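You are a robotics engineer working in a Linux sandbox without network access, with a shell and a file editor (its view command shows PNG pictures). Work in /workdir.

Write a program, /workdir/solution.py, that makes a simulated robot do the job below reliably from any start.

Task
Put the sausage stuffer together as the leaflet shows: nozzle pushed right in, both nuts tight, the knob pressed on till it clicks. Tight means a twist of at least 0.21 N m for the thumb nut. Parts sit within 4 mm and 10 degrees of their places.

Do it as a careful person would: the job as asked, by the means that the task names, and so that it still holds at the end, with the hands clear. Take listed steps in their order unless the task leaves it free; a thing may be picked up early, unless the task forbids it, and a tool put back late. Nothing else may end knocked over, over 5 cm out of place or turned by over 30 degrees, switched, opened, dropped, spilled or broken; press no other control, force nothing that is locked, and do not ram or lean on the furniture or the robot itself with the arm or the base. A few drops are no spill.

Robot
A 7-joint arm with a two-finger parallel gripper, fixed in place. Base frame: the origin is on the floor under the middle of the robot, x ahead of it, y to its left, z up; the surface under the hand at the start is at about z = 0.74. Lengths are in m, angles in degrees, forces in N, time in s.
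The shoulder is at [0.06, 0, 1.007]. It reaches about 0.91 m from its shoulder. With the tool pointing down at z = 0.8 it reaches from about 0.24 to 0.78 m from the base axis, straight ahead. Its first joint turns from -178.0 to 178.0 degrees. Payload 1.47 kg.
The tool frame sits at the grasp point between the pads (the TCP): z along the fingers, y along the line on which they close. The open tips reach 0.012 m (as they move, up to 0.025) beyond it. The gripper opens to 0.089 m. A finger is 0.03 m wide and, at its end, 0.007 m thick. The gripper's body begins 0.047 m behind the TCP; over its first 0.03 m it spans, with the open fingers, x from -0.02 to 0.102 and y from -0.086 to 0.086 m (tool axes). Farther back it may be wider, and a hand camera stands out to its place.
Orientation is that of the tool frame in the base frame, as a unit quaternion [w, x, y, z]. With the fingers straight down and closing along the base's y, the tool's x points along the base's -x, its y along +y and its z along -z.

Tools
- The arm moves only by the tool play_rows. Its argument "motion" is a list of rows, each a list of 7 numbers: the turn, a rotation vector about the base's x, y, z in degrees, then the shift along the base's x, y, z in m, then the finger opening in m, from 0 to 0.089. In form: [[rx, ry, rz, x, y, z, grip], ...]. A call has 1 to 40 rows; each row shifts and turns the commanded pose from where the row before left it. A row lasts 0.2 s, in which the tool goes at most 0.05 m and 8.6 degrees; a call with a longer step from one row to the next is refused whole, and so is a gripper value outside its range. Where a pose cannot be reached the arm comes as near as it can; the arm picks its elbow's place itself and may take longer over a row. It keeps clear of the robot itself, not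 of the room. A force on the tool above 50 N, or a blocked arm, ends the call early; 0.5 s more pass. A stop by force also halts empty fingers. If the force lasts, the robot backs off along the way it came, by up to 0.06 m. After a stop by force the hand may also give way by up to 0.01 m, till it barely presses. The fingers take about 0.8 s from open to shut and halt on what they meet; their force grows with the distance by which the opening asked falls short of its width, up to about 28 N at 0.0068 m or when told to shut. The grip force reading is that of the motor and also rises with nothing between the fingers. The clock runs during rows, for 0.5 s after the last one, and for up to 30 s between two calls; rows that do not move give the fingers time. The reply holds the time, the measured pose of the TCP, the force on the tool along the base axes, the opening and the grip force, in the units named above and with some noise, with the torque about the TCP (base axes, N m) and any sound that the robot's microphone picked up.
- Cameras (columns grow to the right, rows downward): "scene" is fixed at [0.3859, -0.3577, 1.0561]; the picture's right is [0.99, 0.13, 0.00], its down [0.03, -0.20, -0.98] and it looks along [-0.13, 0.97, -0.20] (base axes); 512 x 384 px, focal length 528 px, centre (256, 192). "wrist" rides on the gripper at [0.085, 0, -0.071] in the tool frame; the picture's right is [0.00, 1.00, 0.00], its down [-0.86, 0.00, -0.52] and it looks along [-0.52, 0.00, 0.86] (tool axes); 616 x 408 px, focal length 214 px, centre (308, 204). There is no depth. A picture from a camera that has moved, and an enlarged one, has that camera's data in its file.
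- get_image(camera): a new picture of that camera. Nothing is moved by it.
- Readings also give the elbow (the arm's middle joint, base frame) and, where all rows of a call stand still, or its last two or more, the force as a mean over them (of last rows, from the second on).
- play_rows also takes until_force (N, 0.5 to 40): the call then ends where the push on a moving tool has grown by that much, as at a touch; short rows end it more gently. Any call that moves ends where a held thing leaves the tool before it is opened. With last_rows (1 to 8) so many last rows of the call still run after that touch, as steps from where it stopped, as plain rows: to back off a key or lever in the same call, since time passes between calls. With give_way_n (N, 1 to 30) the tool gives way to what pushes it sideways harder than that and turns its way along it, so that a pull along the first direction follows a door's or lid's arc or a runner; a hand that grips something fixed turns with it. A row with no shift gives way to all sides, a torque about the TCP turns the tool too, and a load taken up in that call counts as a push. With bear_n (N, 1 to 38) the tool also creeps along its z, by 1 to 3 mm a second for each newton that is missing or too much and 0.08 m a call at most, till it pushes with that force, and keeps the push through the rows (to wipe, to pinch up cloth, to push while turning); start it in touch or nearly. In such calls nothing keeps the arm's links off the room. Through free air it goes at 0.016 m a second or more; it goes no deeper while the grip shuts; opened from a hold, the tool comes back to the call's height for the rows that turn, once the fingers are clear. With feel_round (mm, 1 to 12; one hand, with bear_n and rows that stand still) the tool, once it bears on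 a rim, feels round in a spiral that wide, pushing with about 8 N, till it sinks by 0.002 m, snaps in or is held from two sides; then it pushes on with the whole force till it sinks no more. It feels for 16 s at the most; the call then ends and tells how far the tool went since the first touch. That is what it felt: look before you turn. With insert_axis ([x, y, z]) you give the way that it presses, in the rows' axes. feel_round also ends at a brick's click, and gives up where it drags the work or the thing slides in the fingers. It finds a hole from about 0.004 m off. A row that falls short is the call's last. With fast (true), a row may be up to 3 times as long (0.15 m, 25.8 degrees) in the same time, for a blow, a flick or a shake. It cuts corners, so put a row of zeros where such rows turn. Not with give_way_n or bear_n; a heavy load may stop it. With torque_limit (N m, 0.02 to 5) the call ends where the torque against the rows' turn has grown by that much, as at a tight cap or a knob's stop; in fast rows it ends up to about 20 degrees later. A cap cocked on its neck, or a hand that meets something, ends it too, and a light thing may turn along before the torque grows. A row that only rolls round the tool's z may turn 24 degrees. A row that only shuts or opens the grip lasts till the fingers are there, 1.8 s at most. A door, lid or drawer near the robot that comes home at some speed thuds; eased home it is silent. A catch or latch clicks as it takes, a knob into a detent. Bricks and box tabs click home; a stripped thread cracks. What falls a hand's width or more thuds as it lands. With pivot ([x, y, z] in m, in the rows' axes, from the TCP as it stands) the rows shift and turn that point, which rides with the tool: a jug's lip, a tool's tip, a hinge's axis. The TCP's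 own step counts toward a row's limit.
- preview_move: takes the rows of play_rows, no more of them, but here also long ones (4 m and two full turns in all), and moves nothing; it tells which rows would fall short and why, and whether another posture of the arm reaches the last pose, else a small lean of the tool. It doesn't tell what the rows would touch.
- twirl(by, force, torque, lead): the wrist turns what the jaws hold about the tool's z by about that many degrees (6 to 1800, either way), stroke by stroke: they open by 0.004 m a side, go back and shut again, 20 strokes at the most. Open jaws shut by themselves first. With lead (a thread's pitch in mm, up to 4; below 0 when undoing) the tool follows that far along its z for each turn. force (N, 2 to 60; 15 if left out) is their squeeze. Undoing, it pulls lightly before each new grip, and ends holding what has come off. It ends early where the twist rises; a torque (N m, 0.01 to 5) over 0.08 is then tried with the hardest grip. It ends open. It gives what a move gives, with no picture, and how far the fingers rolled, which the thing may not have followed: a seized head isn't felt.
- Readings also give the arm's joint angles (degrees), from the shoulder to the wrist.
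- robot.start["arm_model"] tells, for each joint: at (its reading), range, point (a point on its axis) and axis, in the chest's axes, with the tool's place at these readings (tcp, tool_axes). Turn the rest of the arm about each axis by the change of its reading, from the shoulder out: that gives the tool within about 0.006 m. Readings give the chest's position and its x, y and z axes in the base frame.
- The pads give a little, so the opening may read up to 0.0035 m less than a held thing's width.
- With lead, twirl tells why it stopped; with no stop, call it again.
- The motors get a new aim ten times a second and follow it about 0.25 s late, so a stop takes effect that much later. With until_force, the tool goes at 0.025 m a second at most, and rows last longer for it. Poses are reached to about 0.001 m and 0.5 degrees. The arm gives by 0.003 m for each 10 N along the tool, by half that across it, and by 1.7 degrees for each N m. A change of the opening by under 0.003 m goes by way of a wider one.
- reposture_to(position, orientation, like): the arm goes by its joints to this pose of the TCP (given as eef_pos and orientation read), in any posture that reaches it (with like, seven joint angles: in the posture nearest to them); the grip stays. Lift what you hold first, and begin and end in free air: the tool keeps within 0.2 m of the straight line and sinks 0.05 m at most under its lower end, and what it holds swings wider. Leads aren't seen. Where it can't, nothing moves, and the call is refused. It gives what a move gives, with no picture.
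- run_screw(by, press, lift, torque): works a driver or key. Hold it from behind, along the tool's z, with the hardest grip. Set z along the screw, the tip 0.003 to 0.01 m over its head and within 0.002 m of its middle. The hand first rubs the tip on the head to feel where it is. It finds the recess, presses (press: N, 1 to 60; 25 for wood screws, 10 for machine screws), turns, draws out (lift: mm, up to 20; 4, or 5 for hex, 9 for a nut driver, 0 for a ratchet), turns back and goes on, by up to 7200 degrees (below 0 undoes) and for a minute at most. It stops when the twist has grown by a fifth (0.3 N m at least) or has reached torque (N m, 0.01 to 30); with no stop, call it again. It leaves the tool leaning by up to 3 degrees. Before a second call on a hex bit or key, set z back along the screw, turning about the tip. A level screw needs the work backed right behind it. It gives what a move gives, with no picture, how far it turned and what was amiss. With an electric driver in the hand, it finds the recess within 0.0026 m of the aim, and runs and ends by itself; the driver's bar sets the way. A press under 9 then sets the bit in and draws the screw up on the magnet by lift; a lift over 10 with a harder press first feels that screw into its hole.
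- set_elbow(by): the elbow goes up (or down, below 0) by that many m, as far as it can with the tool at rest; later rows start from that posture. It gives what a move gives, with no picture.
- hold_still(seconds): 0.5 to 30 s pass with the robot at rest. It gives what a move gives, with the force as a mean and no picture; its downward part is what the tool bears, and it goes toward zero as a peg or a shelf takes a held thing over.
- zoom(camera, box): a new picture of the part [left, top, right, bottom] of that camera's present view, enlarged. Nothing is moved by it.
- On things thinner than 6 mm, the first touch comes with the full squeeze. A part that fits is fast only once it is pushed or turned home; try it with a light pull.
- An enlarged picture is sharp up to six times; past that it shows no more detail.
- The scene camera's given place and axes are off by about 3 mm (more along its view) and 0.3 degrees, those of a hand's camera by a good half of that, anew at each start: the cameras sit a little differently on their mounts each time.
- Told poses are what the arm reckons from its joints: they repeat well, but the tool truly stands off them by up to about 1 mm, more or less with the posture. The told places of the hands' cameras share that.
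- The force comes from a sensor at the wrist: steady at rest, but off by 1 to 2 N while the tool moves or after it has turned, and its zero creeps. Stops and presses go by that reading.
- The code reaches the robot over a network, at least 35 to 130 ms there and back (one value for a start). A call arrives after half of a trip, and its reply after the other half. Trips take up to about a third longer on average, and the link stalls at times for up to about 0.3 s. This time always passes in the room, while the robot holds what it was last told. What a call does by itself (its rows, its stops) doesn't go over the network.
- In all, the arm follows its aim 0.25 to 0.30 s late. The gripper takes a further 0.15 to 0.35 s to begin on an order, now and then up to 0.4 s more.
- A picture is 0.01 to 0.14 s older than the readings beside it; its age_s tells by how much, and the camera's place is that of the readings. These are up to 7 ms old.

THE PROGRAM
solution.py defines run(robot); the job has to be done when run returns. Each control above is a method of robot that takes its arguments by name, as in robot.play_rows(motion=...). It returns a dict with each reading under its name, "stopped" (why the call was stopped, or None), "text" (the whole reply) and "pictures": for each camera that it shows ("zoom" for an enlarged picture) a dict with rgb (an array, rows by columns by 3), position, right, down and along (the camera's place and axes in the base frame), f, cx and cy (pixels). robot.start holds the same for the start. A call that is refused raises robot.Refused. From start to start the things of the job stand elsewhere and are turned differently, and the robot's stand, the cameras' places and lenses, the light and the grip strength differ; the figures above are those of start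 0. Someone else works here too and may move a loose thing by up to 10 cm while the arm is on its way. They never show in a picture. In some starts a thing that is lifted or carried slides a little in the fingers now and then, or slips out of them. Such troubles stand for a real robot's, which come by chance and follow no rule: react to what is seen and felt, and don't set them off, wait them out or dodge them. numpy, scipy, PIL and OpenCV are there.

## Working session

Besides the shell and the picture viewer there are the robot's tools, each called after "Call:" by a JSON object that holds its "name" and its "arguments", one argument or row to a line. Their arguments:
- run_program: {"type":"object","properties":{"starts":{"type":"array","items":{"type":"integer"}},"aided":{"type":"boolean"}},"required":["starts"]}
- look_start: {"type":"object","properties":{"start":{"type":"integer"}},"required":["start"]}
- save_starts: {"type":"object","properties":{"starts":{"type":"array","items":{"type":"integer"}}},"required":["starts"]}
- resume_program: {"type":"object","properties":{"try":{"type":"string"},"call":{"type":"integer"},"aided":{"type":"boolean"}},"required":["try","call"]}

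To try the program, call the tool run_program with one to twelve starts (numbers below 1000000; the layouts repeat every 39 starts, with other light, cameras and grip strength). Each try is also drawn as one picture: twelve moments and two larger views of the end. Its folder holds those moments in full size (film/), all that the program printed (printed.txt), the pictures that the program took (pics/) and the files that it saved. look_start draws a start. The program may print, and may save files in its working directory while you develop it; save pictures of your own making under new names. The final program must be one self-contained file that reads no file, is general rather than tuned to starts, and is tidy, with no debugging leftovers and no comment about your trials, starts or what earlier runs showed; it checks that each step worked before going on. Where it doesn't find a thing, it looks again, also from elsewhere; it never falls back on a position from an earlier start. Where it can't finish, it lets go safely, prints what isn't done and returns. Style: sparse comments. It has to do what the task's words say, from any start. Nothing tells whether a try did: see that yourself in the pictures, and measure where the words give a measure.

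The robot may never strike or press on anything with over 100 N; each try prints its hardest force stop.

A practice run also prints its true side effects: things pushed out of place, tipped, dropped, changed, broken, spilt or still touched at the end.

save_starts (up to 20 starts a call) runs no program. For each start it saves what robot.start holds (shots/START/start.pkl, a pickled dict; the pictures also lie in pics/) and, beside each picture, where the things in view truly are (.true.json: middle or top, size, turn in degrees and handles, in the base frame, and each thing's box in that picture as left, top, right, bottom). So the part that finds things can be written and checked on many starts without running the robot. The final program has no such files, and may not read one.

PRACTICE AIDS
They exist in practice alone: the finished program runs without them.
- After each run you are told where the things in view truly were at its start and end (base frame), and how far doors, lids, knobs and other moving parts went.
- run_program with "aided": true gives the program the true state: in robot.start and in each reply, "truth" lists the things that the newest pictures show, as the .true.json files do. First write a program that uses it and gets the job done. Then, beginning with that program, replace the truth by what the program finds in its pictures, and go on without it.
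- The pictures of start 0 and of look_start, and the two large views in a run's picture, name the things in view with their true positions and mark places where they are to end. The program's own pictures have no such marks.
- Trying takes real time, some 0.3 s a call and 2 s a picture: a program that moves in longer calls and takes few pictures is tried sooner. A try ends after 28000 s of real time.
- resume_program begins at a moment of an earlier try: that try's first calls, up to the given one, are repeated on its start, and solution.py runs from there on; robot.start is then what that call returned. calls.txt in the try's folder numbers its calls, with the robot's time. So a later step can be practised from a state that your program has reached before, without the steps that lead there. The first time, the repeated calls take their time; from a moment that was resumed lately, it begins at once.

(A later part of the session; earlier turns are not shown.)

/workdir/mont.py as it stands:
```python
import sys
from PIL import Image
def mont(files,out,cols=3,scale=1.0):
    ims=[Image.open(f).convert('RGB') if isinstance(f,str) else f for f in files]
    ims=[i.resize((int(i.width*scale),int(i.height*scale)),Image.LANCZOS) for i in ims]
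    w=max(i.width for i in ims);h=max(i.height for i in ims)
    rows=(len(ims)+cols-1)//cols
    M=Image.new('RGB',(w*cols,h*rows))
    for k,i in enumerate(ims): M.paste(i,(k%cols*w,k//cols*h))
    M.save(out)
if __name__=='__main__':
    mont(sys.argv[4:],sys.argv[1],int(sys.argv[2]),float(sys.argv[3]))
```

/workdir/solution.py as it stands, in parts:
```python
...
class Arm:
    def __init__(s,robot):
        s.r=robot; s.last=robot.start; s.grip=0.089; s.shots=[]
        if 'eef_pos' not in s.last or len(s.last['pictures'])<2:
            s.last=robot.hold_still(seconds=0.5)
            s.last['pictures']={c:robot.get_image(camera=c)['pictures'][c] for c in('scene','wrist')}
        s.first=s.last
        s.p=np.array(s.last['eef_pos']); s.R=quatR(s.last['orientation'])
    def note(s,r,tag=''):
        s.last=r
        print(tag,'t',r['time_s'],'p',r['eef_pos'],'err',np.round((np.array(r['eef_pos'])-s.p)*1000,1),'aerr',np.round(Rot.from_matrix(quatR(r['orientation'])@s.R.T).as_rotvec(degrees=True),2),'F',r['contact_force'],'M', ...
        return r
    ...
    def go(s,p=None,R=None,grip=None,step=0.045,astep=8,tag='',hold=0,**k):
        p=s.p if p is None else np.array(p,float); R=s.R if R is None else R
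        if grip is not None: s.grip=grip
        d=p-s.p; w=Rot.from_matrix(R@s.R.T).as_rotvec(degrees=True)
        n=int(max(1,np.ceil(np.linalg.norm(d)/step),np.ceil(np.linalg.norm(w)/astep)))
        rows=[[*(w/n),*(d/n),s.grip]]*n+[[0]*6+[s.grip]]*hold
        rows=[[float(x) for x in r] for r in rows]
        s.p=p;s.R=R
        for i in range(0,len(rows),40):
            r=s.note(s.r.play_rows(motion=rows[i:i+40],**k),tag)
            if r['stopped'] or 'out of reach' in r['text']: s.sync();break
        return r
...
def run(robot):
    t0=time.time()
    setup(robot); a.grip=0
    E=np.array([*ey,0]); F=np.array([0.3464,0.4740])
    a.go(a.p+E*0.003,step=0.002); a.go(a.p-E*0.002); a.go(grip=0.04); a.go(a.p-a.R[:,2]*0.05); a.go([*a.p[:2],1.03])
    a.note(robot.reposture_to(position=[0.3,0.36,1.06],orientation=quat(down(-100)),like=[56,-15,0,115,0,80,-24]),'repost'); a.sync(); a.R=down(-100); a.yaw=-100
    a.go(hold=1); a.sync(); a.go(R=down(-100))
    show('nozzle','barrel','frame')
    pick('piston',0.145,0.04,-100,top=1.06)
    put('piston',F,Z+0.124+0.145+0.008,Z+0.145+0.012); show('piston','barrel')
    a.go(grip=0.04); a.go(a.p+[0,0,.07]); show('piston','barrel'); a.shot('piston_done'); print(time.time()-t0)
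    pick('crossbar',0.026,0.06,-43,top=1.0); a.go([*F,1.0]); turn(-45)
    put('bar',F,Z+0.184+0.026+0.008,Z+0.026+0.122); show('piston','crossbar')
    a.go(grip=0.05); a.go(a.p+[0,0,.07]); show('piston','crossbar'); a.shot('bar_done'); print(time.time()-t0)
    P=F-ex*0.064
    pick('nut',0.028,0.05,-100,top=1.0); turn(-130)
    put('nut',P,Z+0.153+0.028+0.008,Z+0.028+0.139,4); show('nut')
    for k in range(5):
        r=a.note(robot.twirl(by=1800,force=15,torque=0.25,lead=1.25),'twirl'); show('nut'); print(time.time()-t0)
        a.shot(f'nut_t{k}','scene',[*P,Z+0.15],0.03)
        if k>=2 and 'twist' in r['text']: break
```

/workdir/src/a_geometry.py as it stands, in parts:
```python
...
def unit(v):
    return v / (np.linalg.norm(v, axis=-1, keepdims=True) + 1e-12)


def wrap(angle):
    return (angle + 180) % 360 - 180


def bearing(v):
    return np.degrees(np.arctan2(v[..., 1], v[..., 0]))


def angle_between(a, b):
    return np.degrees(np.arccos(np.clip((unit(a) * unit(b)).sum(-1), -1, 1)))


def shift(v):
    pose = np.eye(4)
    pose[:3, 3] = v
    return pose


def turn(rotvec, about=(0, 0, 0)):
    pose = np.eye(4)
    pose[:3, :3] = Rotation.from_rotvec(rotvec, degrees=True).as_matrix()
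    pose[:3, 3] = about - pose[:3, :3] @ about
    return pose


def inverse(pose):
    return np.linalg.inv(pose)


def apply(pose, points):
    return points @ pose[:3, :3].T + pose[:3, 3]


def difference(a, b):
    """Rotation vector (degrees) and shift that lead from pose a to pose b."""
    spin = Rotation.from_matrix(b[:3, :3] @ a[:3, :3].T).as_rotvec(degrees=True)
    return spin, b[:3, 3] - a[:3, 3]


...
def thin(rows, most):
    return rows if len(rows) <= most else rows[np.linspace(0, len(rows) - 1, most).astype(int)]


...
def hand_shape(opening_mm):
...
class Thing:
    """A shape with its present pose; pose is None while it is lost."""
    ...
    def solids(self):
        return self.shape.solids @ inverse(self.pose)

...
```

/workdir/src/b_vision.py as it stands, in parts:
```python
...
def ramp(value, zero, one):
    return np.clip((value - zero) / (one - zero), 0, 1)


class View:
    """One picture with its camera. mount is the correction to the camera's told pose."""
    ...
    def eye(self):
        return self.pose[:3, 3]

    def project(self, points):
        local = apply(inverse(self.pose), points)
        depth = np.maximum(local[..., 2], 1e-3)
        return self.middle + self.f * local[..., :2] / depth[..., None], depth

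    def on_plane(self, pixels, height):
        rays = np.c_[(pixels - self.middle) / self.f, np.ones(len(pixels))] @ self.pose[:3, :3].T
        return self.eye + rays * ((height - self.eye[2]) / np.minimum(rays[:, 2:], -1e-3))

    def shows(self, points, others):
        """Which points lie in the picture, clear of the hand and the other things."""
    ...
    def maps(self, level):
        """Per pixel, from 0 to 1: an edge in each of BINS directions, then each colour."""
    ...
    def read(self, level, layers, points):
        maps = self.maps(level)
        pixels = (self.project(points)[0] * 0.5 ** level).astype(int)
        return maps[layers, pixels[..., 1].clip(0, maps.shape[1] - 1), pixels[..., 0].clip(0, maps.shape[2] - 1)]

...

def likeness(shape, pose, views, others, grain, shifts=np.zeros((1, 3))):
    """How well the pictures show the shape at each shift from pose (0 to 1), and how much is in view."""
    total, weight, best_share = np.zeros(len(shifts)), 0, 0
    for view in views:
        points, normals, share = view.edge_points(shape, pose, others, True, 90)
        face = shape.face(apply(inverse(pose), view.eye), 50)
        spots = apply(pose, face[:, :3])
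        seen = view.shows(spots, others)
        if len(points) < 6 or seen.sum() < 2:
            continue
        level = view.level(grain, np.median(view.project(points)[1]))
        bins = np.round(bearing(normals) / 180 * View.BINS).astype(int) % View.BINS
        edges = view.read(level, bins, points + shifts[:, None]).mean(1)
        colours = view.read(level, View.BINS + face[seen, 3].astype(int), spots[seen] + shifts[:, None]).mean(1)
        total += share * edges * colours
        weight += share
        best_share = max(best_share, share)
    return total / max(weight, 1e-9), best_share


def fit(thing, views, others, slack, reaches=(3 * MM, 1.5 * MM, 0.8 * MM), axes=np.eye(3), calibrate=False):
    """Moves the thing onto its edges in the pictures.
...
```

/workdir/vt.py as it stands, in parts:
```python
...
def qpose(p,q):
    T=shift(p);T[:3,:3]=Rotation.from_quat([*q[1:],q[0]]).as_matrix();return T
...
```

View /workdir/tmp/m.png

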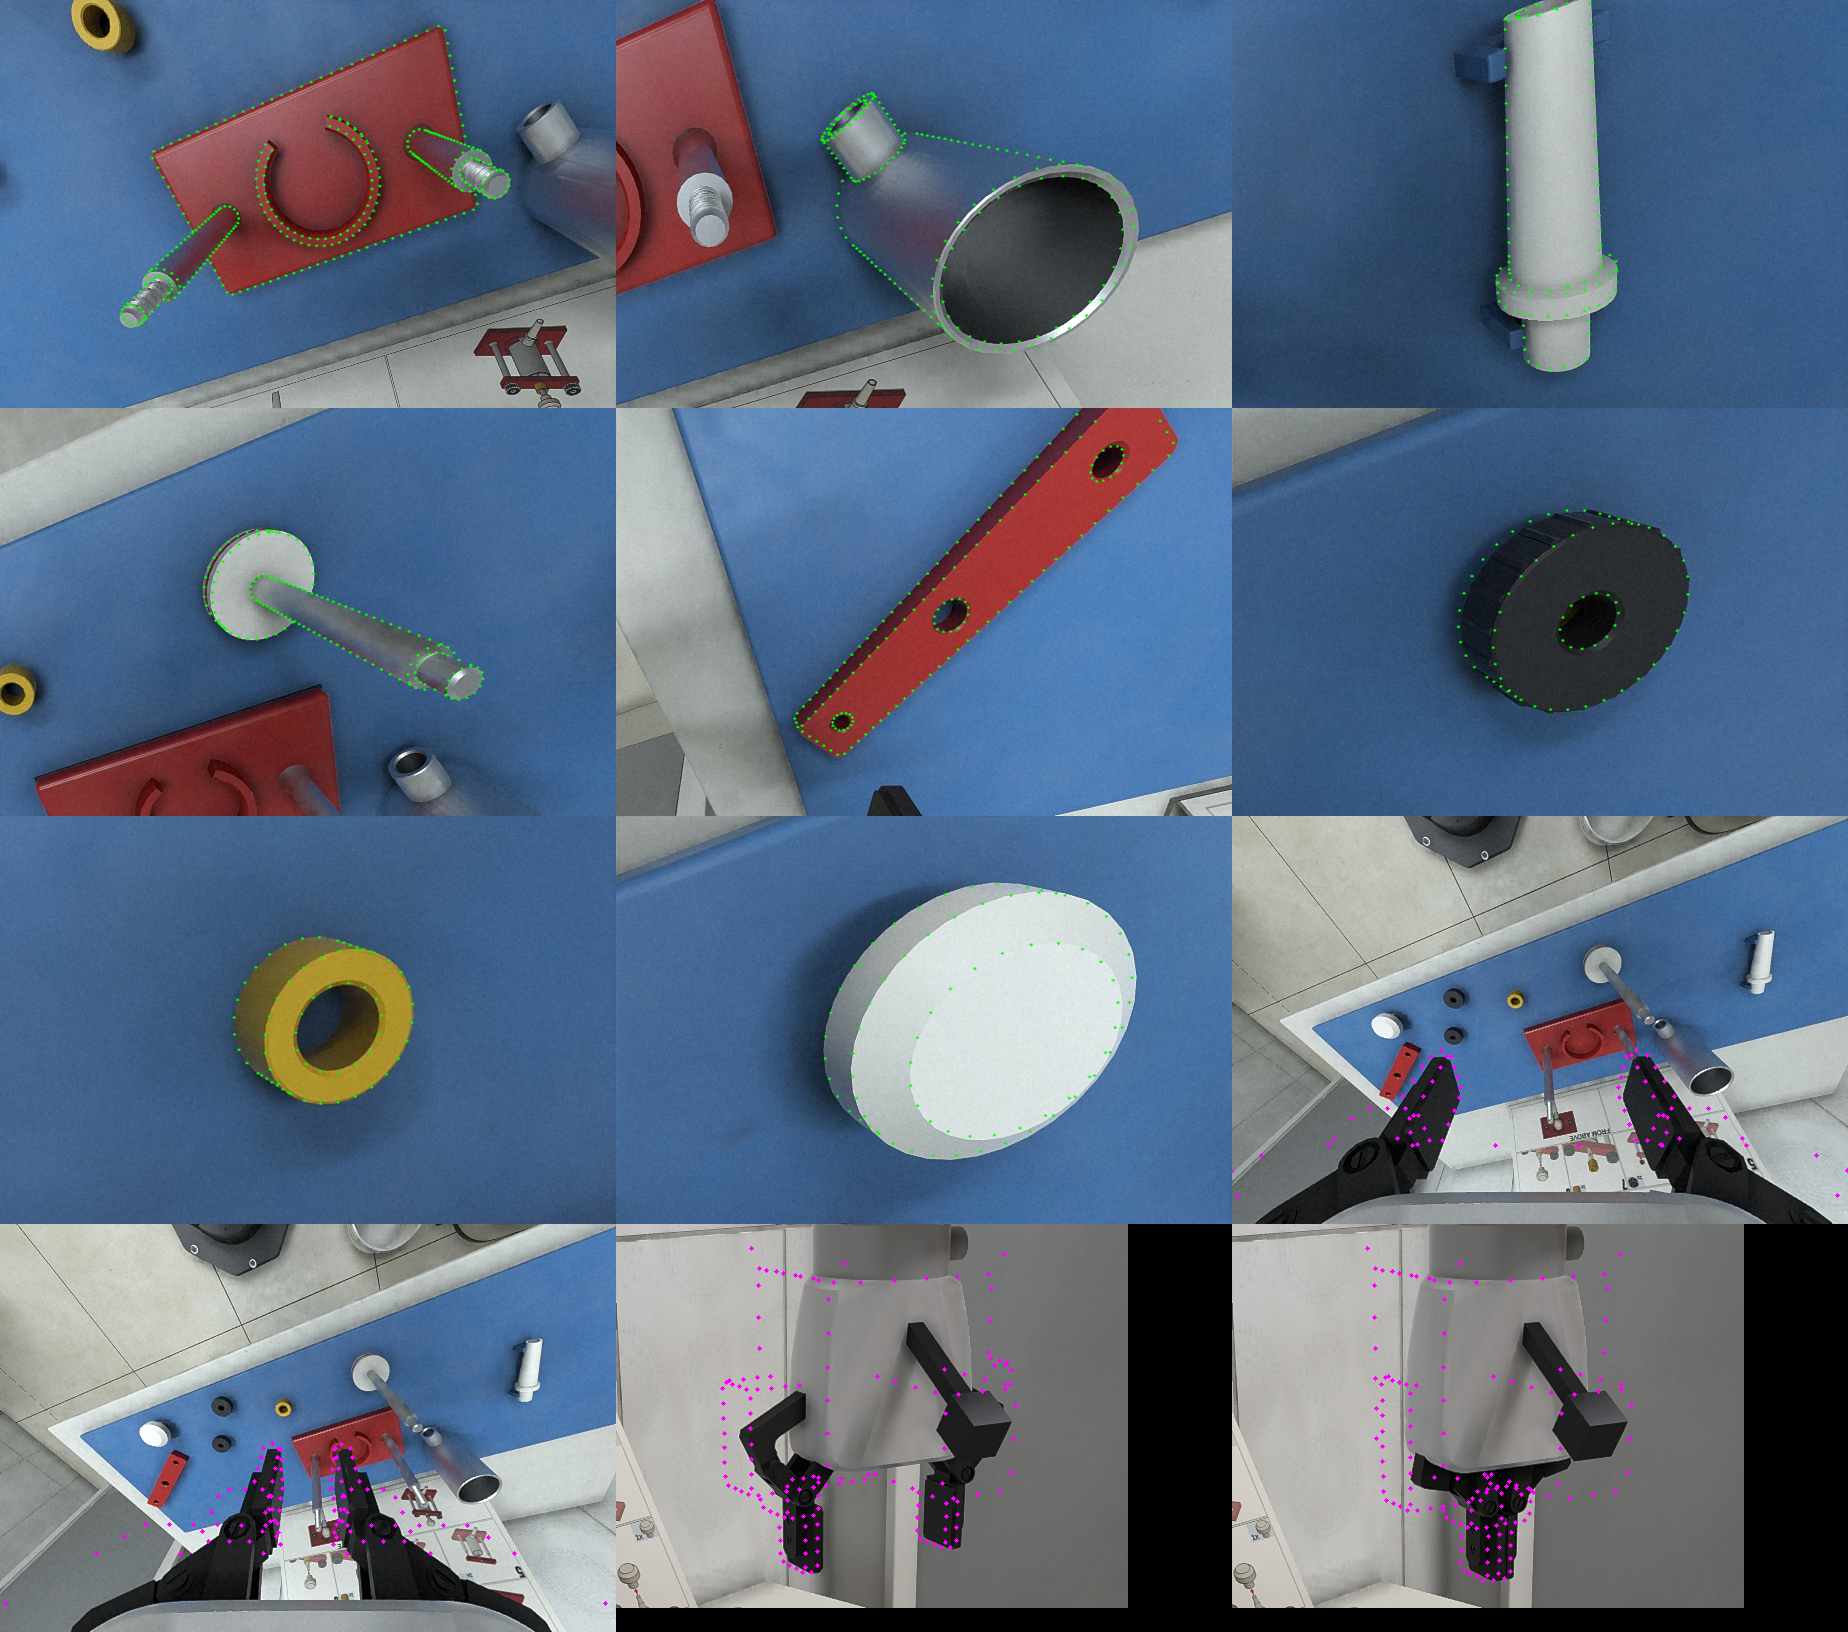

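```bash
cd /workdir && cat runs/*/printed.txt | grep -o "\] [A-Za-z][^]]*\[[^]]*\]$" | sed 's/[0-9.]\+/N/g' | sort | uniq -c | sort -rn | cut -c1-420 | head -30; python3 - <<'EOF'
import json,glob,numpy as np
for s in range(26):
    T={}
    for c in('scene','wrist'):
        for t in json.load(open(f'/workdir/shots/{s}/pics/000_{c}.true.json'))['things']: T[t['name'].split()[-1]]=t
    f=T['frame'];a=np.radians(f['yaw']);R=np.array([[np.cos(a),np.sin(a)],[-np.sin(a),np.cos(a)]])
    print(s,{k:(np.round(R@(np.array(T[k]['centre'][:2])-f['centre'][:2]),3).tolist(),T[k]['yaw']-f['yaw']) for k in('leaflet','board','barrel') if k in T},[k for k in T if k not in('leaflet','board','barrel','frame','nut','ring','knob','piston','nozzle','crossbar')])
EOF
```

```text
    136 ] None []
      5 ] None ['out of reach, approached as far as the arm can: row N (row N: joint N, N at its end (N is at the shoulder); short by N m and N degrees)', 'stops so far: N, the hardest at N N']
      4 ] None ['stops so far: N, the hardest at N N']
      3 ] stopped in row N: the force on the tool changed by as much as was asked; the commanded pose now lies on the row's line, as far along as the tool got []
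      2 ] stopped in row N: the held thing left the tool; the commanded pose is now the measured one []
      2 ] None ['fingers rolled: N', 'strokes: N']
      1 ] the twist at the wrist rose to the torque asked for ['fingers rolled: N', 'strokes: N', 'stopped: the twist at the wrist rose to the torque asked for']
      1 ] stopped in row N: the held thing left the tool; the commanded pose is now the measured one ['out of reach, approached as far as the arm can: row N (row N: joint N, N at its end (N is at the shoulder); short by N m and N degrees)', 'stops so far: N, the hardest at N N']
      1 ] stopped in row N: the force on the tool passed its limit at N N (the readings are from after the stop); the commanded pose is now the measured one ['stops so far: N, the hardest at N N']
      1 ] None ['out of reach, approached as far as the arm can: row N (row N: joint N, N at its end (N is at the shoulder); short by N m and N degrees)']
0 {'barrel': ([-0.145, 0.045], 25.0)} []
1 {'leaflet': ([0.016, 0.247], 1.0), 'board': ([-0.0, -0.03], 0.0), 'barrel': ([-0.151, -0.17], 235.0)} []
2 {'board': ([-0.0, -0.03], 0.0), 'barrel': ([-0.06, -0.116], 29.0)} []
3 {'board': ([-0.0, -0.03], 0.0), 'barrel': ([-0.152, -0.023], 121.0)} []
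4 {'board': ([0.0, -0.03], 0.0), 'barrel': ([-0.145, 0.045], 25.0)} []
5 {'board': ([-0.0, -0.03], 0.0), 'barrel': ([-0.145, 0.044], 25.0)} []
6 {'leaflet': ([0.001, 0.24], 0.0), 'board': ([-0.0, -0.03], 0.0), 'barrel': ([-0.156, -0.174], 111.0)} []
7 {'leaflet': ([0.037, 0.248], -2.0), 'board': ([-0.0, -0.03], 0.0), 'barrel': ([-0.044, -0.153], 62.0)} []
8 {'leaflet': ([0.047, 0.243], 0.0), 'board': ([0.0, -0.03], 0.0), 'barrel': ([-0.158, 0.006], 92.0)} []
9 {'leaflet': ([0.0, 0.24], 0.0), 'board': ([-0.0, -0.03], 0.0), 'barrel': ([-0.145, 0.045], 25.0)} []
10 {'leaflet': ([0.013, 0.24], 0.0), 'board': ([-0.0, -0.03], 0.0), 'barrel': ([-0.145, 0.044], 25.0)} []
11 {'board': ([-0.0, -0.03], 0.0), 'barrel': ([-0.077, -0.135], 5.0)} []
12 {'board': ([-0.0, -0.03], 0.0), 'barrel': ([0.043, -0.172], -72.0)} []Traceback (most recent call last):
  File "<stdin>", line 6, in <module>
KeyError: 'frame'
```

```bash
cd /workdir && cat > src/c_arm.py <<'EOF'


# ---------------------------------------------------------------- the arm

SHOULDER = np.array([0.06, 0, 1.007])
UPPER_ARM, FOREARM, WRIST_OFFSET, HAND_LENGTH = 0.2977, 0.3512, 0.076, 0.247
WIDE_OPEN = 0.088


class Failure(Exception):
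    """The job cannot be finished."""


class Upset(Exception):
    """A step went wrong in a way that a new look and a new try may mend."""


def tool_pose(position, azimuth, lean=0):
    """Fingers down, camera side toward azimuth, finger tips swung toward that side by lean."""
    azimuth, lean = np.broadcast_arrays(azimuth, lean)
    angles = np.stack([azimuth, -lean, np.full(lean.shape, 180)], -1)
    pose = np.tile(np.eye(4), lean.shape + (1, 1))
    pose[..., :3, :3] = Rotation.from_euler('ZYX', angles, degrees=True).as_matrix()
    pose[..., :3, 3] = position
    return pose


def heading(azimuth):
    return np.stack([np.cos(np.radians(azimuth)), np.sin(np.radians(azimuth)), 0 * azimuth], -1)


def station(pose):
    """A tool pose as seen from the shoulder: radius, bearing, height, camera side, lean."""
    arm = pose[..., :3, 3] - SHOULDER
    azimuth = bearing(pose[..., :3, 1]) + 90
    lean = np.degrees(np.arctan2((pose[..., :3, 2] * heading(azimuth)).sum(-1), -pose[..., 2, 2]))
    return np.stack([np.hypot(arm[..., 0], arm[..., 1]), bearing(arm), pose[..., 2, 3],
                     wrap(azimuth - bearing(arm)), lean], -1)


def at_station(stations):
    radius, direction, height, side, lean = np.moveaxis(stations, -1, 0)
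    position = SHOULDER * [1, 1, 0] + heading(direction) * radius[..., None] + Z * height[..., None]
    return tool_pose(position, direction + side, lean)


def posture(pose):
    """Joint angles with the elbow straight up, and a strain that passes 1 where that posture fails."""
    def about(axis, a, b):
        return np.degrees(np.arctan2((np.cross(a, b) * axis).sum(-1), (a * b).sum(-1)))

    fingers = pose[..., :3, 2]
    flange = pose[..., :3, 3] - HAND_LENGTH * fingers - SHOULDER
    offset = unit(flange * [1, 1, 0])
    for _ in range(6):
        wrist = flange - WRIST_OFFSET * offset
        span, flat = np.linalg.norm(wrist, axis=-1), np.hypot(wrist[..., 0], wrist[..., 1])
        rise = np.degrees(np.arctan2(wrist[..., 2], flat))
        at_wrist, at_shoulder = (np.degrees(np.arccos(np.clip((a * a + span ** 2 - b * b) / (2 * a * span), -1, 1)))
                                 for a, b in ((FOREARM, UPPER_ARM), (UPPER_ARM, FOREARM)))
        pitch = np.radians(rise - at_wrist - 12.75)[..., None]
        forearm = heading(bearing(wrist)) * np.cos(pitch) + Z * np.sin(pitch)
        hinge = unit(np.cross(forearm, fingers))
        offset = np.cross(fingers, hinge)
    q2 = 90 - rise - at_shoulder - 10.15
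    q5 = about(forearm, heading(bearing(wrist) + 90), hinge)
    q6 = angle_between(forearm, fingers)
    q7 = about(fingers, offset, pose[..., :3, 0])
    joints = np.stack([bearing(wrist), q2, 0 * q2, at_wrist + at_shoulder + 22.9, q5, q6, q7], -1)
    limits = [(span - 0.60) / 0.043, (0.22 - flat) / 0.07, (24 - q6) / 12, (abs(q5) - 60) / 35, (abs(q7) - 150) / 28]
    return joints, np.maximum(np.max(limits, 0), 0)


class Arm:
    """Moves the robot and takes its pictures."""

    def __init__(self, robot):
        self.robot = robot
        self.reading = robot.start
        self.aim, self.opening = self.pose, WIDE_OPEN
        self.mounts = {'wrist': np.eye(4), 'scene': np.eye(4)}
        self.first_views = {name: self.view(robot.start['pictures'][name], name) for name in self.mounts}
        self.camera_in_hand = inverse(self.pose) @ self.first_views['wrist'].told

    @property
    def pose(self):
        pose = shift(self.reading['eef_pos'])
        pose[:3, :3] = Rotation.from_quat(np.roll(self.reading['orientation'], -1)).as_matrix()
        return pose

    @property
    def width(self):
        return self.reading['grip_width']

    def view(self, picture, camera):
        return View(picture, self.mounts[camera], Thing('hand', hand_shape(round(self.width / MM)), self.pose))

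    def look(self, points=None, camera='wrist'):
        """A new picture, enlarged round the points if any are given."""
        if points is None:
            return self.view(self.robot.get_image(camera=camera)['pictures'][camera], camera)
        whole = self.first_views[camera]
        if camera == 'wrist':
            points = apply(whole.told @ inverse(self.pose @ self.camera_in_hand), points)
        pixels = whole.project(points)[0].clip(0, whole.size)
        low, high = pixels.min(0) - 8, pixels.max(0) + 8
        half = whole.size / 2 * np.clip(((high - low) / whole.size).max(), 1 / 6, 1)
        middle = ((low + high) / 2).clip(half, whole.size - half)
        box = np.r_[middle - half, middle + half].clip(0, np.tile(whole.size, 2))
        return self.view(self.robot.zoom(camera=camera, box=box.tolist())['pictures']['zoom'], camera)

    def call(self, control, **arguments):
        self.reading = getattr(self.robot, control)(**arguments)
        stopped = self.reading['stopped'] or ''
        fell_short = 'out of reach' in self.reading['text']
        if stopped or fell_short or control != 'play_rows' or 'bear_n' in arguments:
            self.aim = self.pose
        if 'left the tool' in stopped:
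            raise Upset('the part slipped out of the fingers')
        if 'passed its limit' in stopped or 'blocked' in stopped:
            raise Upset(stopped)
        return bool(stopped) or fell_short

    def play(self, steps, **options):
        """Plays steps (turn and shift); True if they were cut short."""
        rows = [[*map(float, step), float(self.opening)] for step in steps]
        return any(self.call('play_rows', motion=rows[i:i + 40], **options) for i in range(0, len(rows), 40))

    def follow(self, poses, stride=0.035, rest=0, **options):
        steps = []
        for pose in poses:
            spin, slide = difference(self.aim, pose)
            rolls = np.linalg.norm(np.cross(spin, pose[:3, 2])) < 0.2 and np.linalg.norm(slide) < MM
            count = int(max(np.linalg.norm(slide) / stride, np.linalg.norm(spin) / 8.3)) + 1
            steps += [np.r_[spin, slide] / count] * count
            self.aim = pose
        return self.play(steps + [np.zeros(6)] * rest, **options)

    def move(self, pose, stride=0.035):
        self.follow([pose], stride)

    def nudge(self, by, stride=0.035):
        self.move(shift(by) @ self.aim, stride)

    def place_exactly(self, pose):
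        self.follow([pose], 0.015, rest=1)
        for _ in range(2):
            spin, slide = difference(self.pose, pose)
            if 0.3 * MM < np.linalg.norm(slide) < 5 * MM:
                self.play([np.r_[0, 0, 0, slide], np.zeros(6)])

    def feel(self, pose, force, stride=0.004):
        """Goes toward pose until it meets something; True if it did."""
        return self.follow([pose], stride, until_force=force)

    def grip(self, opening):
        self.opening = min(opening, WIDE_OPEN)
        self.play([np.zeros(6)])

    def repose(self, pose):
        """Goes to pose by the joints, ending with the elbow up."""
        quaternion = np.roll(Rotation.from_matrix(pose[:3, :3]).as_quat(), 1)
        self.call('reposture_to', position=pose[:3, 3].tolist(), orientation=quaternion.tolist(),
                  like=posture(pose)[0].tolist())
        self.aim = pose
EOF
sed -i '/rolls = np.linalg.norm/d' src/c_arm.py
cat > src/z_dev.py <<'EOF'


# ======== development hooks (not part of the final program)
import pickle as _pk, time as _tm, sys as _sys
from PIL import Image as _Im
_N = [0]; _T0 = _tm.time(); _TRUTH = {}
def _note_truth(r):
    for t in r.get('truth') or []: pass
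    if r.get('truth'): _TRUTH['now'] = r['truth']
class _Robot:
    def __init__(s, r):
        s.r = r; s.Refused = r.Refused; s.start = r.start; s.last = r.start; s.n = 0
        _note_truth(r.start)
    def __getattr__(s, name):
        def f(**k):
            r = getattr(s.r, name)(**k); s.n += 1; _note_truth(r)
            fr = _sys._getframe(1); names = []
            while fr and len(names) < 12:
                names.append(fr.f_code.co_name); fr = fr.f_back
            who = '<'.join([n for n in names if n not in ('call', 'play', '<genexpr>', 'follow', '<listcomp>', 'run', '_run', '<module>')][:3])
            if name in ('get_image', 'zoom'):
                p = list(r['pictures'].values())[-1] if name == 'get_image' else r['pictures']['zoom']
                _pk.dump(dict(pic=p, pos=s.last['eef_pos'], quat=s.last['orientation'], grip=s.last['grip_width'], truth=r.get('truth'), camera=k['camera'], who=who), open(f'v{s.n:03d}.pkl', 'wb'))
                print(f'  #{s.n} pic {k["camera"]} f={p["f"]:.0f} {who}')
            elif 'eef_pos' in r:
                s.last = r
                extra = [l for l in r['text'].split('\n') if l.split(':')[0] not in ('time_s', 'eef_pos', 'orientation', 'contact_force', 'moment', 'grip_width', 'grip_force', 'joint angles', 'elbow', 'chest position', 'chest axes', "joints allow a turn about the tool's z of", 'mean force', 'stops so far') and l != r['stopped'] and l]
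                print(f'  #{s.n} {who} t={r["time_s"]:.0f}/{_tm.time()-_T0:.0f} p={r["eef_pos"]} F={r["contact_force"]} g={r["grip_width"]} q={[round(x) for x in r["joint angles"]]}', (r['stopped'] or '')[:70], *extra)
            return r
        return f
_run = run
def run(robot):
    _run(_Robot(robot))
EOF
cat > build.sh <<'EOF'
#!/bin/sh
# sh build.sh [dev] [extra.py]
cd /workdir
cat src/[a-y]_*.py > solution.py
[ -n "$2" ] && cat "$2" >> solution.py
[ "$1" = dev ] && cat src/z_dev.py >> solution.py
python3 -m py_compile solution.py && wc -l solution.py
EOF
cat > t.py <<'EOF'
from vt import *
for s in [2,3,4,5,7,9]:
    d=pickle.load(open(f'shots/{s}/start.pkl','rb'))
    T=qpose(d['eef_pos'],d['orientation']); print(d['joint angles'],np.round(posture(T)[0],1),posture(T)[1],np.round(station(T),2),np.abs(at_station(station(T))-T).max())
for f in glob.glob('runs/0[01][069]*/*.pkl')[:40:3]:
    d=pickle.load(open(f,'rb')); T=qpose(d['pos'],d['quat']); print(d['q'],np.round(posture(T)[0],1),np.round(posture(T)[1],2),np.round(station(T),2))
EOF
python3 t.py
```

```text
[54.2, -20.3, 0.0, 130.0, 0.0, 70.3, -125.8] [  54.2  -20.3   -0.   130.    -0.    70.4 -125.8] 0.0 [  0.37  54.24   1.01 125.76   0.  ] 5.66553889764798e-16
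[60.5, -29.7, 2.8, 133.6, 1.4, 76.1, -117.3] [  64.1  -29.7   -0.   133.6   -0.    76.1 -115.8] 0.0 [  0.33  64.05   1.03 115.83   0.  ] 1.2246467991473532e-16
[65.8, -2.6, 2.3, 98.6, 0.1, 84.1, -111.9] [  68.2   -2.6   -0.    98.6    0.    84.  -111.8] 0.0 [  0.46  68.18   1.1  111.82   0.  ] 1.2246467991473532e-16
[31.5, 1.4, 4.5, 108.4, -0.1, 70.2, -144.0] [  36.     1.4    0.   108.4    0.    70.2 -144.1] 0.0 [  0.48  36.01   1.01 144.1    0.  ] 7.979727989493313e-16
[68.6, -4.1, 1.3, 105.0, 0.1, 79.0, -110.2] [  69.9   -4.1   -0.   105.    -0.    79.1 -110.1] 0.0 [  0.46  69.9    1.07 110.1    0.  ] 1.2246467991473532e-16
[40.8, -3.3, 0.3, 102.9, 0.0, 80.2, -139.0] [ 4.110e+01 -3.200e+00 -0.000e+00  1.029e+02 -1.000e-01  8.030e+01
 -1.390e+02] 0.0 [ 4.6000e-01  4.1040e+01  1.0700e+00  1.3907e+02 -1.1000e-01] 1.9999960001304653e-06
[38.8, 70.6, 77.2, 47.4, 111.3, -93.4, -174.4] [ 59.   18.7   0.  104.4  -1.1  55.6 -19.5] 0.0 [ 0.55 58.72  0.9  20.4   0.86]
[-4.2, 71.4, 93.6, 86.9, 108.0, -94.2, -176.0] [ 36.9   5.1   0.  121.2  -0.3  53.2 -42.8] 0.0 [ 0.48 36.87  0.91 42.99  0.2 ]
[136.3, 26.6, -74.6, 157.9, -30.7, -22.0, 58.3] [ 61.1   8.1   0.  139.4 -99.7   9.2 113.2] 1.23 [  0.44  62.59   0.8  -17.65  35.07]
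[136.3, 26.6, -74.6, 157.9, -30.7, -22.0, 58.3] [ 61.1   8.1   0.  139.4 -99.7   9.2 113.2] 1.23 [  0.44  62.59   0.8  -17.65  35.07]
[126.3, 26.6, -67.1, 152.5, -32.8, -20.6, 58.4] [ 60.8  12.8   0.  132.6 -85.    9.   98. ] 1.25 [  0.46  61.63   0.8  -16.65  34.89]
[124.4, 42.3, -38.9, 113.0, -14.0, 9.6, 66.8] [ 87.8  34.8   0.  107.4 -66.1  24.9 101.1] 0.18 [  0.63  84.89   0.78 -39.73  34.85]
[97.9, 26.8, -45.4, 102.9, 21.7, 59.3, -45.7] [ 58.8  19.9   0.  103.6  -0.2  56.4 -31.1] 0.0 [ 0.55 58.77  0.89 31.23  0.  ]
[125.9, 37.1, -40.3, 113.5, -14.9, 13.8, 65.2] [ 88.4  30.    0.  108.9 -59.8  26.8  94.5] 0.0 [  0.63  84.94   0.82 -39.71  34.79]
[93.9, 47.0, -38.7, 68.4, 28.4, 73.8, -58.4] [ 70.5  41.1   0.   69.3   0.   69.7 -44.5] 0.0 [ 6.600e-01  7.053e+01  9.000e-01  4.448e+01 -6.000e-02]
[97.9, 26.8, -45.4, 102.9, 21.7, 59.3, -45.7] [ 58.8  19.9   0.  103.6  -0.2  56.4 -31.1] 0.0 [ 0.55 58.77  0.89 31.23  0.  ]
```

```bash
cd /workdir && cat > src/d_bench.py <<'EOF'


# ---------------------------------------------------------------- what is on the bench

FOUND = 0.42
ON_BENCH = (0, 0, 6, 6 * MM, 6 * MM, 0)
ANY_WAY = (8, 8, 8, 6 * MM, 6 * MM, 6 * MM)


class Part(Thing):
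    """A piece of the stuffer.

    width and held: its size across, and the stretch of its z axis, where the fingers hold it (mm).
    tilts: the slopes of its z axis on which it can rest, the usual one first.
    spins: the turns about its z axis that look different.
    """

    def __init__(self, name, shape, colour, width=0, held=(0, 0), tilts=(0,), spins=(0,), oblong=False):
        super().__init__(name, shape)
        self.colour, self.width, self.held = colour, width * MM, np.array(held) * MM
        self.tilts, self.spins, self.oblong = tilts, spins, oblong
        self.grain = np.clip(self.radius / 14, 2 * MM, 6 * MM)
        self.seated = False

    @property
    def tilt(self):
        return angle_between(self.pose[:3, 2], Z)

    def rotations(self, tilt):
        if tilt % 180 == 0:
            azimuths = np.arange(0, 180, 7.5) if self.oblong else [0]
        else:
            azimuths = np.arange(0, 360, 10 if self.radius > 0.03 else 20)
        return [turn(Z * azimuth) @ turn(X * tilt) for azimuth in azimuths]


class Bench:
    """The board and the parts, as last seen."""

    def __init__(self):
        self.board = Thing('board', BOARD)
        self.frame = Part('frame', FRAME, RED, spins=(0, 180), oblong=True)
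        self.barrel = Part('barrel', BARREL, STEEL, 57.6, (70, 110), (0, 90), range(0, 360, 8))
        self.nozzle = Part('nozzle', NOZZLE, WHITE, 19, (36, 66), (90,))
        self.piston = Part('piston', PISTON, WHITE, 12, (112, 152), (0, 97))
        self.crossbar = Part('crossbar', CROSSBAR, RED, 30, (0, 13), oblong=True)
        self.nuts = [Part(name, NUT, BLACK, 30, (5, 18), (0, 90, 60, 120, 35, 145, 180))
                     for name in ('first nut', 'second nut')]
        self.ring = Part('stop ring', RING, YELLOW, 24, (0, 18), (0, 90, 60, 35))
        self.knob = Part('knob', KNOB, WHITE, 42, (18, 28), (0, 59, 180, 90, 135))
        self.parts = [self.frame, self.crossbar, self.barrel, self.piston, self.nozzle, self.knob, self.ring, *self.nuts]

    def others(self, *skipped):
        return [part for part in self.parts if part.pose is not None and part not in skipped]

    def ground(self, points, margin=0):
        """The height of the table, the board or the leaflet that leans behind it, under each point."""
        if self.board.pose is None:
            return np.full(points.shape[:-1], BOARD_TOP)
        x, y, _ = np.moveaxis(apply(inverse(self.board.pose), points), -1, 0)
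        height = np.where((abs(x) < 0.44 + margin) & (abs(y) < 0.15 + margin), BOARD_TOP, TABLE_TOP)
        leaflet = np.minimum(TABLE_TOP + 1.4 * (y + margin - 0.165), 1.01)
        return np.where(abs(x) < 0.3 + margin, np.maximum(height, leaflet), height)

    def resting(self, part, rotation, spot):
        pose = shift(spot) @ rotation @ shift(-part.middle)
        points = apply(pose, part.shape.edges[:, 0])
        return shift(Z * (self.ground(points) - points[:, 2]).max()) @ pose

    def find_board(self, views):
        spots = []
        for view in views:
            rows, columns = np.nonzero(view.maps(1)[View.BINS + BLUE][::2, ::2] > 0.9)
            spots.append(view.on_plane(np.c_[columns, rows] * 4 + 1.0, BOARD_TOP))
        spots = apply(inverse(self.frame.pose), np.concatenate(spots))
        cells = np.histogram2d(spots[:, 1], spots[:, 0], 240, [[-0.72, 0.72]] * 2)[0] > 0
        cells = cv2.morphologyEx(cells.astype(np.uint8), cv2.MORPH_CLOSE, np.ones((3, 3)))
        cells = cv2.morphologyEx(cells, cv2.MORPH_OPEN, np.ones((5, 5)))
        middle, size, angle = cv2.minAreaRect(np.argwhere(cells)[:, ::-1].astype(np.float32))
        angle = (angle + 90 * (size[1] > size[0]) + 90) % 180 - 90
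        self.board.pose = self.frame.pose @ shift(np.r_[np.array(middle) * 0.006 - 0.717, 0]) @ turn(Z * angle)
        fit(self.board, views, self.others(), (0, 0, 3, 0.02, 0.02, 0), (16 * MM, 8 * MM, 3 * MM))

    def seeds(self, part, views, most):
        """Places where the pictures show a patch of the part's colour and size, the likeliest first."""
        cell = 4 * MM
        if self.board.pose is None:
            origin, reach = shift([0.45, 0.1, BOARD_TOP]), (0.45, 0.8)
        else:
            origin, reach = self.board.pose, (0.5, 0.21)
        x, y = np.meshgrid(*(np.arange(-side, side, cell) for side in reach))
        height = 0.07 if part.colour == STEEL else 0.014
        spots = apply(origin, np.c_[x.ravel(), y.ravel(), np.full(x.size, height)])
        total, count = np.zeros(len(spots)), np.full(len(spots), 0.2)
        others = [other for other in self.others(part) if other.colour == part.colour or other.radius > 0.05]
        for view in views:
            seen = np.concatenate([view.shows(chunk, others) for chunk in np.array_split(spots, len(x))])
            level = view.level(cell, np.linalg.norm(view.eye - origin[:3, 3]))
            colour = view.read(level, View.BINS + part.colour, spots)
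            total += seen * (ramp(colour, 0.6, 1) if part.colour == STEEL else colour)
            count += seen
        share = (total / count).reshape(x.shape)
        size = np.sort(np.ptp(part.shape.points, axis=0))[1] / cell
        merit = (cv2.GaussianBlur(share, (0, 0), size / 5) - 0.9 * cv2.GaussianBlur(share, (0, 0), size)).ravel()
        for _ in range(most):
            if merit.max() < 0.08:
                return
            spot = spots[merit.argmax()]
            merit[np.linalg.norm(spots - spot, axis=1) < 6 * part.grain] = 0
            yield spot

    def score(self, part, views, pose=None, grain=1.5 * MM):
        scores, share = likeness(part.shape, part.pose if pose is None else pose, views, self.others(part), grain)
        return scores[0], share

    def sharpen(self, part, views, level):
        """Fits a roughly placed part to the pictures; level keeps it standing on what is under it."""
        others = self.others(part)
        slack = ON_BENCH if level else ANY_WAY
        fit(part, views, others, slack, (2 * part.grain, part.grain, 1.5 * MM))
        if len(part.spins) > 1:
            poses = [part.pose @ turn(Z * spin) for spin in part.spins]
            part.pose = max(poses, key=lambda pose: likeness(part.shape, pose, views, others, 1.5 * MM, most=600)[0][0])
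        fit(part, views, others, slack)

    def overlaps(self, part):
        points = thin(part.points, 200)
        for other in self.others(part):
            if np.linalg.norm(other.centre - part.centre) < other.radius + part.radius:
                depth = (other.solids[..., :3] @ points.T + other.solids[..., 3:]).max(1).min(0)
                if (depth < 1 * MM).mean() > 0.35:
                    return True
        return False

    def match(self, part, views, spot, tilts):
        """The best score and pose for the part near the spot, resting at one of the tilts."""
        steps = np.arange(-7, 8) * 0.75 * part.grain
        shifts = np.array([(x, y, 0) for x in steps for y in steps])
        others, guesses, found = self.others(part), [], [(0, None)]
        views = [view for view in views if view.shows(spot[None], [])[0]] or views
        for tilt in tilts:
            for rotation in part.rotations(tilt):
                pose = self.resting(part, rotation, spot)
                scores, _ = likeness(part.shape, pose, views, others, part.grain, shifts)
                guesses.append((scores.max(), tilt, rotation, spot + shifts[scores.argmax()]))
        for rough, tilt, rotation, middle in sorted(guesses, key=lambda guess: -guess[0])[:3]:
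            if rough > FOUND / 2:
                part.pose = self.resting(part, rotation, middle)
                self.sharpen(part, views, tilt % 180 == 0)
                score, share = self.score(part, views)
                if share > 0.3 and not self.overlaps(part):
                    found.append((score, part.pose))
        part.pose = None
        return max(found, key=lambda entry: entry[0])

    def find(self, part, views, spots=None):
        """Searches the pictures for the part, everywhere or at the given spots; True if it is there."""
        part.pose = None
        spots = list(self.seeds(part, views, 10)) if spots is None else spots
        best = (0, None)
        for tilts, places in ((part.tilts[:1], spots), (part.tilts[1:], spots[:4])):
            for spot in places:
                if best[0] < 0.72 and tilts:
                    best = max(best, self.match(part, views, spot, tilts), key=lambda entry: entry[0])
        if best[0] > FOUND:
            part.pose = best[1]
        return part.pose is not None
EOF
python3 - <<'EOF'
s=open('/workdir/src/b_vision.py').read()
s=s.replace("shifts=np.zeros((1, 3))):","shifts=np.zeros((1, 3)), most=90):").replace("others, True, 90)","others, True, most)")
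open('/workdir/src/b_vision.py','w').write(s)
EOF
cat > t.py <<'EOF'
from vt import *
def truths(s):
    T={}
    for c in('scene','wrist'):
        for t in json.load(open(f'shots/{s}/pics/000_{c}.true.json'))['things']: T[(t['name'],tuple(t['centre']))]=t
    return list(T.values())
for s in range(26):
    d=pickle.load(open(f'shots/{s}/start.pkl','rb'))
    v=View(d['pictures']['scene'],np.eye(4),Thing('hand',hand_shape(89),qpose(d['eef_pos'],d['orientation'])))
    b=Bench(); t0=time.time(); ok=b.find(b.frame,[v])
    f=[t for t in truths(s) if 'frame' in t['name']]
    print(s,ok,ok and (np.round(b.frame.centre,3),round(bearing(b.frame.pose[:3,0])),b.score(b.frame,[v])),f and (f[0]['centre'],f[0]['yaw']),round(time.time()-t0,1))
EOF
python3 t.py
```

```text
0 True (array([0.343, 0.532, 0.83 ]), -47, (np.float64(0.5709192768676985), np.float64(1.0))) ([0.346, 0.544, 0.83], -45.0) 1.7
1 True (array([0.474, 0.093, 0.83 ]), 90, (np.float64(0.7067720630562917), np.float64(1.0))) ([0.48, 0.09, 0.83], -90.0) 1.5
2 True (array([0.484, 0.191, 0.83 ]), -90, (np.float64(0.43580523553021067), np.float64(1.0))) ([0.48, 0.19, 0.83], -90.0) 1.7
3 True (array([0.386, 0.573, 0.83 ]), -45, (np.float64(0.7230924026312522), np.float64(1.0))) ([0.382, 0.58, 0.83], -45.0) 0.3
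4 True (array([0.343, 0.54 , 0.83 ]), 135, (np.float64(0.6563294989579731), np.float64(1.0))) ([0.346, 0.544, 0.83], -45.0) 1.5
5 True (array([0.63 , 0.102, 0.83 ]), -90, (np.float64(0.7247362215567748), np.float64(1.0))) ([0.63, 0.09, 0.83], -90.0) 0.5
6 True (array([0.348, 0.477, 0.83 ]), -45, (np.float64(0.6751925353356256), np.float64(1.0))) ([0.346, 0.474, 0.83], -45.0) 1.6
7 True (array([0.27 , 0.466, 0.83 ]), -45, (np.float64(0.526462838997972), np.float64(1.0))) ([0.276, 0.474, 0.83], -45.0) 1.4
8 True (array([0.242, 0.497, 0.83 ]), -45, (np.float64(0.5936258050698697), np.float64(1.0))) ([0.24, 0.509, 0.83], -45.0) 1.4
9 True (array([0.304, 0.442, 0.83 ]), -45, (np.float64(0.6729637521173615), np.float64(1.0))) ([0.311, 0.438, 0.83], -45.0) 1.5
10 True (array([0.479, 0.144, 0.83 ]), -89, (np.float64(0.6972549110004422), np.float64(1.0))) ([0.48, 0.14, 0.83], -90.0) 1.6
11 True (array([0.459, 0.128, 0.83 ]), -46, (np.float64(0.45015422235827884), np.float64(1.0))) ([0.43, 0.09, 0.83], -90.0) 1.6
12 True (array([0.482, 0.04 , 0.83 ]), -90, (np.float64(0.6468252496586047), np.float64(1.0))) ([0.48, 0.04, 0.83], -90.0) 1.6
13 True (array([0.352, 0.464, 0.83 ]), -46, (np.float64(0.5769515901894842), np.float64(1.0))) [] 1.5
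14 True (array([0.307, 0.426, 0.83 ]), -45, (np.float64(0.6508400169404602), np.float64(1.0))) [] 1.5
15 True (array([0.346, 0.471, 0.83 ]), -45, (np.float64(0.7506329227201611), np.float64(1.0))) ([0.346, 0.474, 0.83], -45.0) 0.3
16 True (array([0.484, 0.143, 0.83 ]), 90, (np.float64(0.5175299329002314), np.float64(1.0))) ([0.48, 0.14, 0.83], -90.0) 1.5
17 True (array([0.432, 0.092, 0.83 ]), 91, (np.float64(0.5745491638050737), np.float64(1.0))) ([0.43, 0.09, 0.83], -90.0) 1.5
18 True (array([0.488, 0.188, 0.83 ]), -90, (np.float64(0.6737811319560265), np.float64(1.0))) [] 1.5
19 False False ([0.43, 0.14, 0.83], -90.0) 1.5
20 True (array([0.481, 0.043, 0.83 ]), -90, (np.float64(0.6981555803466684), np.float64(1.0))) ([0.48, 0.04, 0.83], -90.0) 1.5
21 True (array([0.48 , 0.057, 0.83 ]), -90, (np.float64(0.7917541966892117), np.float64(1.0))) ([0.48, 0.04, 0.83], -90.0) 0.3
22 True (array([0.309, 0.507, 0.83 ]), -45, (np.float64(0.6912763374041511), np.float64(1.0))) ([0.311, 0.509, 0.83], -45.0) 1.5
23 True (array([0.31 , 0.439, 0.83 ]), -45, (np.float64(0.7052424769590218), np.float64(1.0))) ([0.311, 0.438, 0.83], -45.0) 1.4
24 True (array([0.282, 0.461, 0.83 ]), 135, (np.float64(0.6459881256144229), np.float64(1.0))) [] 1.4
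25 True (array([0.4  , 0.582, 0.83 ]), 134, (np.float64(0.6822455166980177), np.float64(1.0))) ([0.382, 0.58, 0.83], -45.0) 1.5
```

```bash
cd /workdir && python3 - <<'EOF'
s=open('src/d_bench.py').read()
a=s.index("    def find_board"); b=s.index("    def seeds")
s=s[:a]+'''    def find_board(self, views):
        spots, cell = [], 0.012
        for view in views:
            rows, columns = np.nonzero(view.maps(0)[View.BINS + BLUE] > 0.9)
            spots.append(view.on_plane(np.c_[columns, rows] + 0.5, BOARD_TOP))
        spots = np.concatenate(spots)
        cells = np.histogram2d(spots[:, 1], spots[:, 0], 200, [[-100 * cell, 100 * cell]] * 2)[0] > 0
        cells = cv2.morphologyEx(cells.astype(np.uint8), cv2.MORPH_CLOSE, np.ones((3, 3)))
        cells = cv2.morphologyEx(cells, cv2.MORPH_OPEN, np.ones((3, 3)))
        _, labels, stats, _ = cv2.connectedComponentsWithStats(cv2.dilate(cells, np.ones((7, 7))))
        if cells.sum() * cell ** 2 < 0.03:
            return False
        cells = np.argwhere(cells * (labels == 1 + stats[1:, cv2.CC_STAT_AREA].argmax()))
        middle, size, angle = cv2.minAreaRect(cells[:, ::-1].astype(np.float32))
        middle = np.r_[(np.array(middle) - 99.5) * cell, BOARD_TOP]
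        angle += 90 * (size[1] > size[0])
        angle += 180 * (heading(angle + 90) @ middle < 0)
        self.board.pose = shift(middle) @ turn(Z * angle)
        fit(self.board, views, self.others(), (0, 0, 3, 0.03, 0.03, 0), (30 * MM, 15 * MM, 6 * MM, 3 * MM))
        return True

'''+s[b:]
s=s.replace('''        if self.board.pose is None:
            origin, reach = shift([0.45, 0.1, BOARD_TOP]), (0.45, 0.8)
        else:
            origin, reach = self.board.pose, (0.5, 0.21)
        x, y = np.meshgrid(*(np.arange(-side, side, cell) for side in reach))
''','''        origin = self.board.pose
        x, y = np.meshgrid(np.arange(-0.5, 0.5, cell), np.arange(-0.21, 0.21, cell))
''').replace('''        if self.board.pose is None:
            return np.full(points.shape[:-1], BOARD_TOP)
''','')
open('src/d_bench.py','w').write(s)
EOF
cat > t.py <<'EOF'
from vt import *
def truths(s):
    T={}
    for c in('scene','wrist'):
        for t in json.load(open(f'shots/{s}/pics/000_{c}.true.json'))['things']: T[(t['name'],tuple(t['centre']))]=t
    return list(T.values())
for s in range(26):
    d=pickle.load(open(f'shots/{s}/start.pkl','rb'))
    vs=[View(d['pictures'][c],np.eye(4),Thing('hand',hand_shape(89),qpose(d['eef_pos'],d['orientation']))) for c in('scene','wrist')]
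    b=Bench(); t0=time.time(); ok=b.find_board(vs)
    f=[t for t in truths(s) if 'board' in t['name']]
    print(s,ok,ok and (np.round(b.board.centre,3),round(bearing(b.board.pose[:3,0]),1)),f and (f[0]['centre'],f[0]['yaw']),round(time.time()-t0,1))
EOF
python3 t.py
```

```text
0 True (array([0.321, 0.523, 0.747]), np.float64(-44.7)) [] 0.2
1 True (array([0.448, 0.091, 0.747]), np.float64(-89.4)) ([0.45, 0.09, 0.756], -90.0) 0.2
2 True (array([0.451, 0.183, 0.747]), np.float64(-89.9)) ([0.45, 0.19, 0.756], -90.0) 0.1
3 True (array([0.361, 0.556, 0.747]), np.float64(-44.5)) ([0.361, 0.559, 0.756], -45.0) 0.1
4 True (array([0.321, 0.528, 0.747]), np.float64(-44.9)) ([0.325, 0.523, 0.756], -45.0) 0.1
5 True (array([0.6  , 0.084, 0.747]), np.float64(-89.9)) ([0.6, 0.09, 0.756], -90.0) 0.1
6 True (array([0.326, 0.455, 0.747]), np.float64(-44.9)) ([0.325, 0.453, 0.756], -45.0) 0.1
7 True (array([0.248, 0.454, 0.747]), np.float64(-45.5)) ([0.255, 0.453, 0.756], -45.0) 0.1
8 True (array([0.219, 0.484, 0.747]), np.float64(-44.6)) ([0.219, 0.488, 0.756], -45.0) 0.1
9 True (array([0.295, 0.415, 0.747]), np.float64(-44.9)) ([0.29, 0.417, 0.756], -45.0) 0.1
10 True (array([0.45 , 0.138, 0.747]), np.float64(-90.0)) ([0.45, 0.14, 0.756], -90.0) 0.1
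11 True (array([0.398, 0.136, 0.747]), np.float64(-90.4)) ([0.4, 0.09, 0.756], -90.0) 0.1
12 True (array([0.452, 0.038, 0.747]), np.float64(-90.1)) ([0.45, 0.04, 0.756], -90.0) 0.1
13 True (array([0.325, 0.453, 0.747]), np.float64(-45.3)) [] 0.1
14 True (array([0.281, 0.411, 0.747]), np.float64(-43.6)) [] 0.1
15 True (array([0.324, 0.452, 0.747]), np.float64(-45.1)) ([0.325, 0.453, 0.756], -45.0) 0.1
16 True (array([0.452, 0.134, 0.747]), np.float64(-90.0)) ([0.45, 0.14, 0.756], -90.0) 0.1
17 True (array([0.398, 0.093, 0.747]), np.float64(-89.6)) ([0.4, 0.09, 0.756], -90.0) 0.1
18 True (array([0.449, 0.188, 0.747]), np.float64(-90.5)) [] 0.1
19 True (array([0.4  , 0.146, 0.747]), np.float64(-89.7)) ([0.4, 0.14, 0.756], -90.0) 0.1
20 True (array([0.451, 0.039, 0.747]), np.float64(-90.1)) ([0.45, 0.04, 0.756], -90.0) 0.1
21 True (array([0.453, 0.035, 0.747]), np.float64(-90.6)) ([0.45, 0.04, 0.756], -90.0) 0.1
22 True (array([0.312, 0.463, 0.747]), np.float64(-45.2)) ([0.29, 0.488, 0.756], -45.0) 0.1
23 True (array([0.291, 0.416, 0.747]), np.float64(-45.1)) ([0.29, 0.417, 0.756], -45.0) 0.1
24 True (array([0.253, 0.449, 0.747]), np.float64(-45.3)) [] 0.1
25 True (array([0.357, 0.558, 0.747]), np.float64(-45.0)) ([0.361, 0.559, 0.756], -45.0) 0.1
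```

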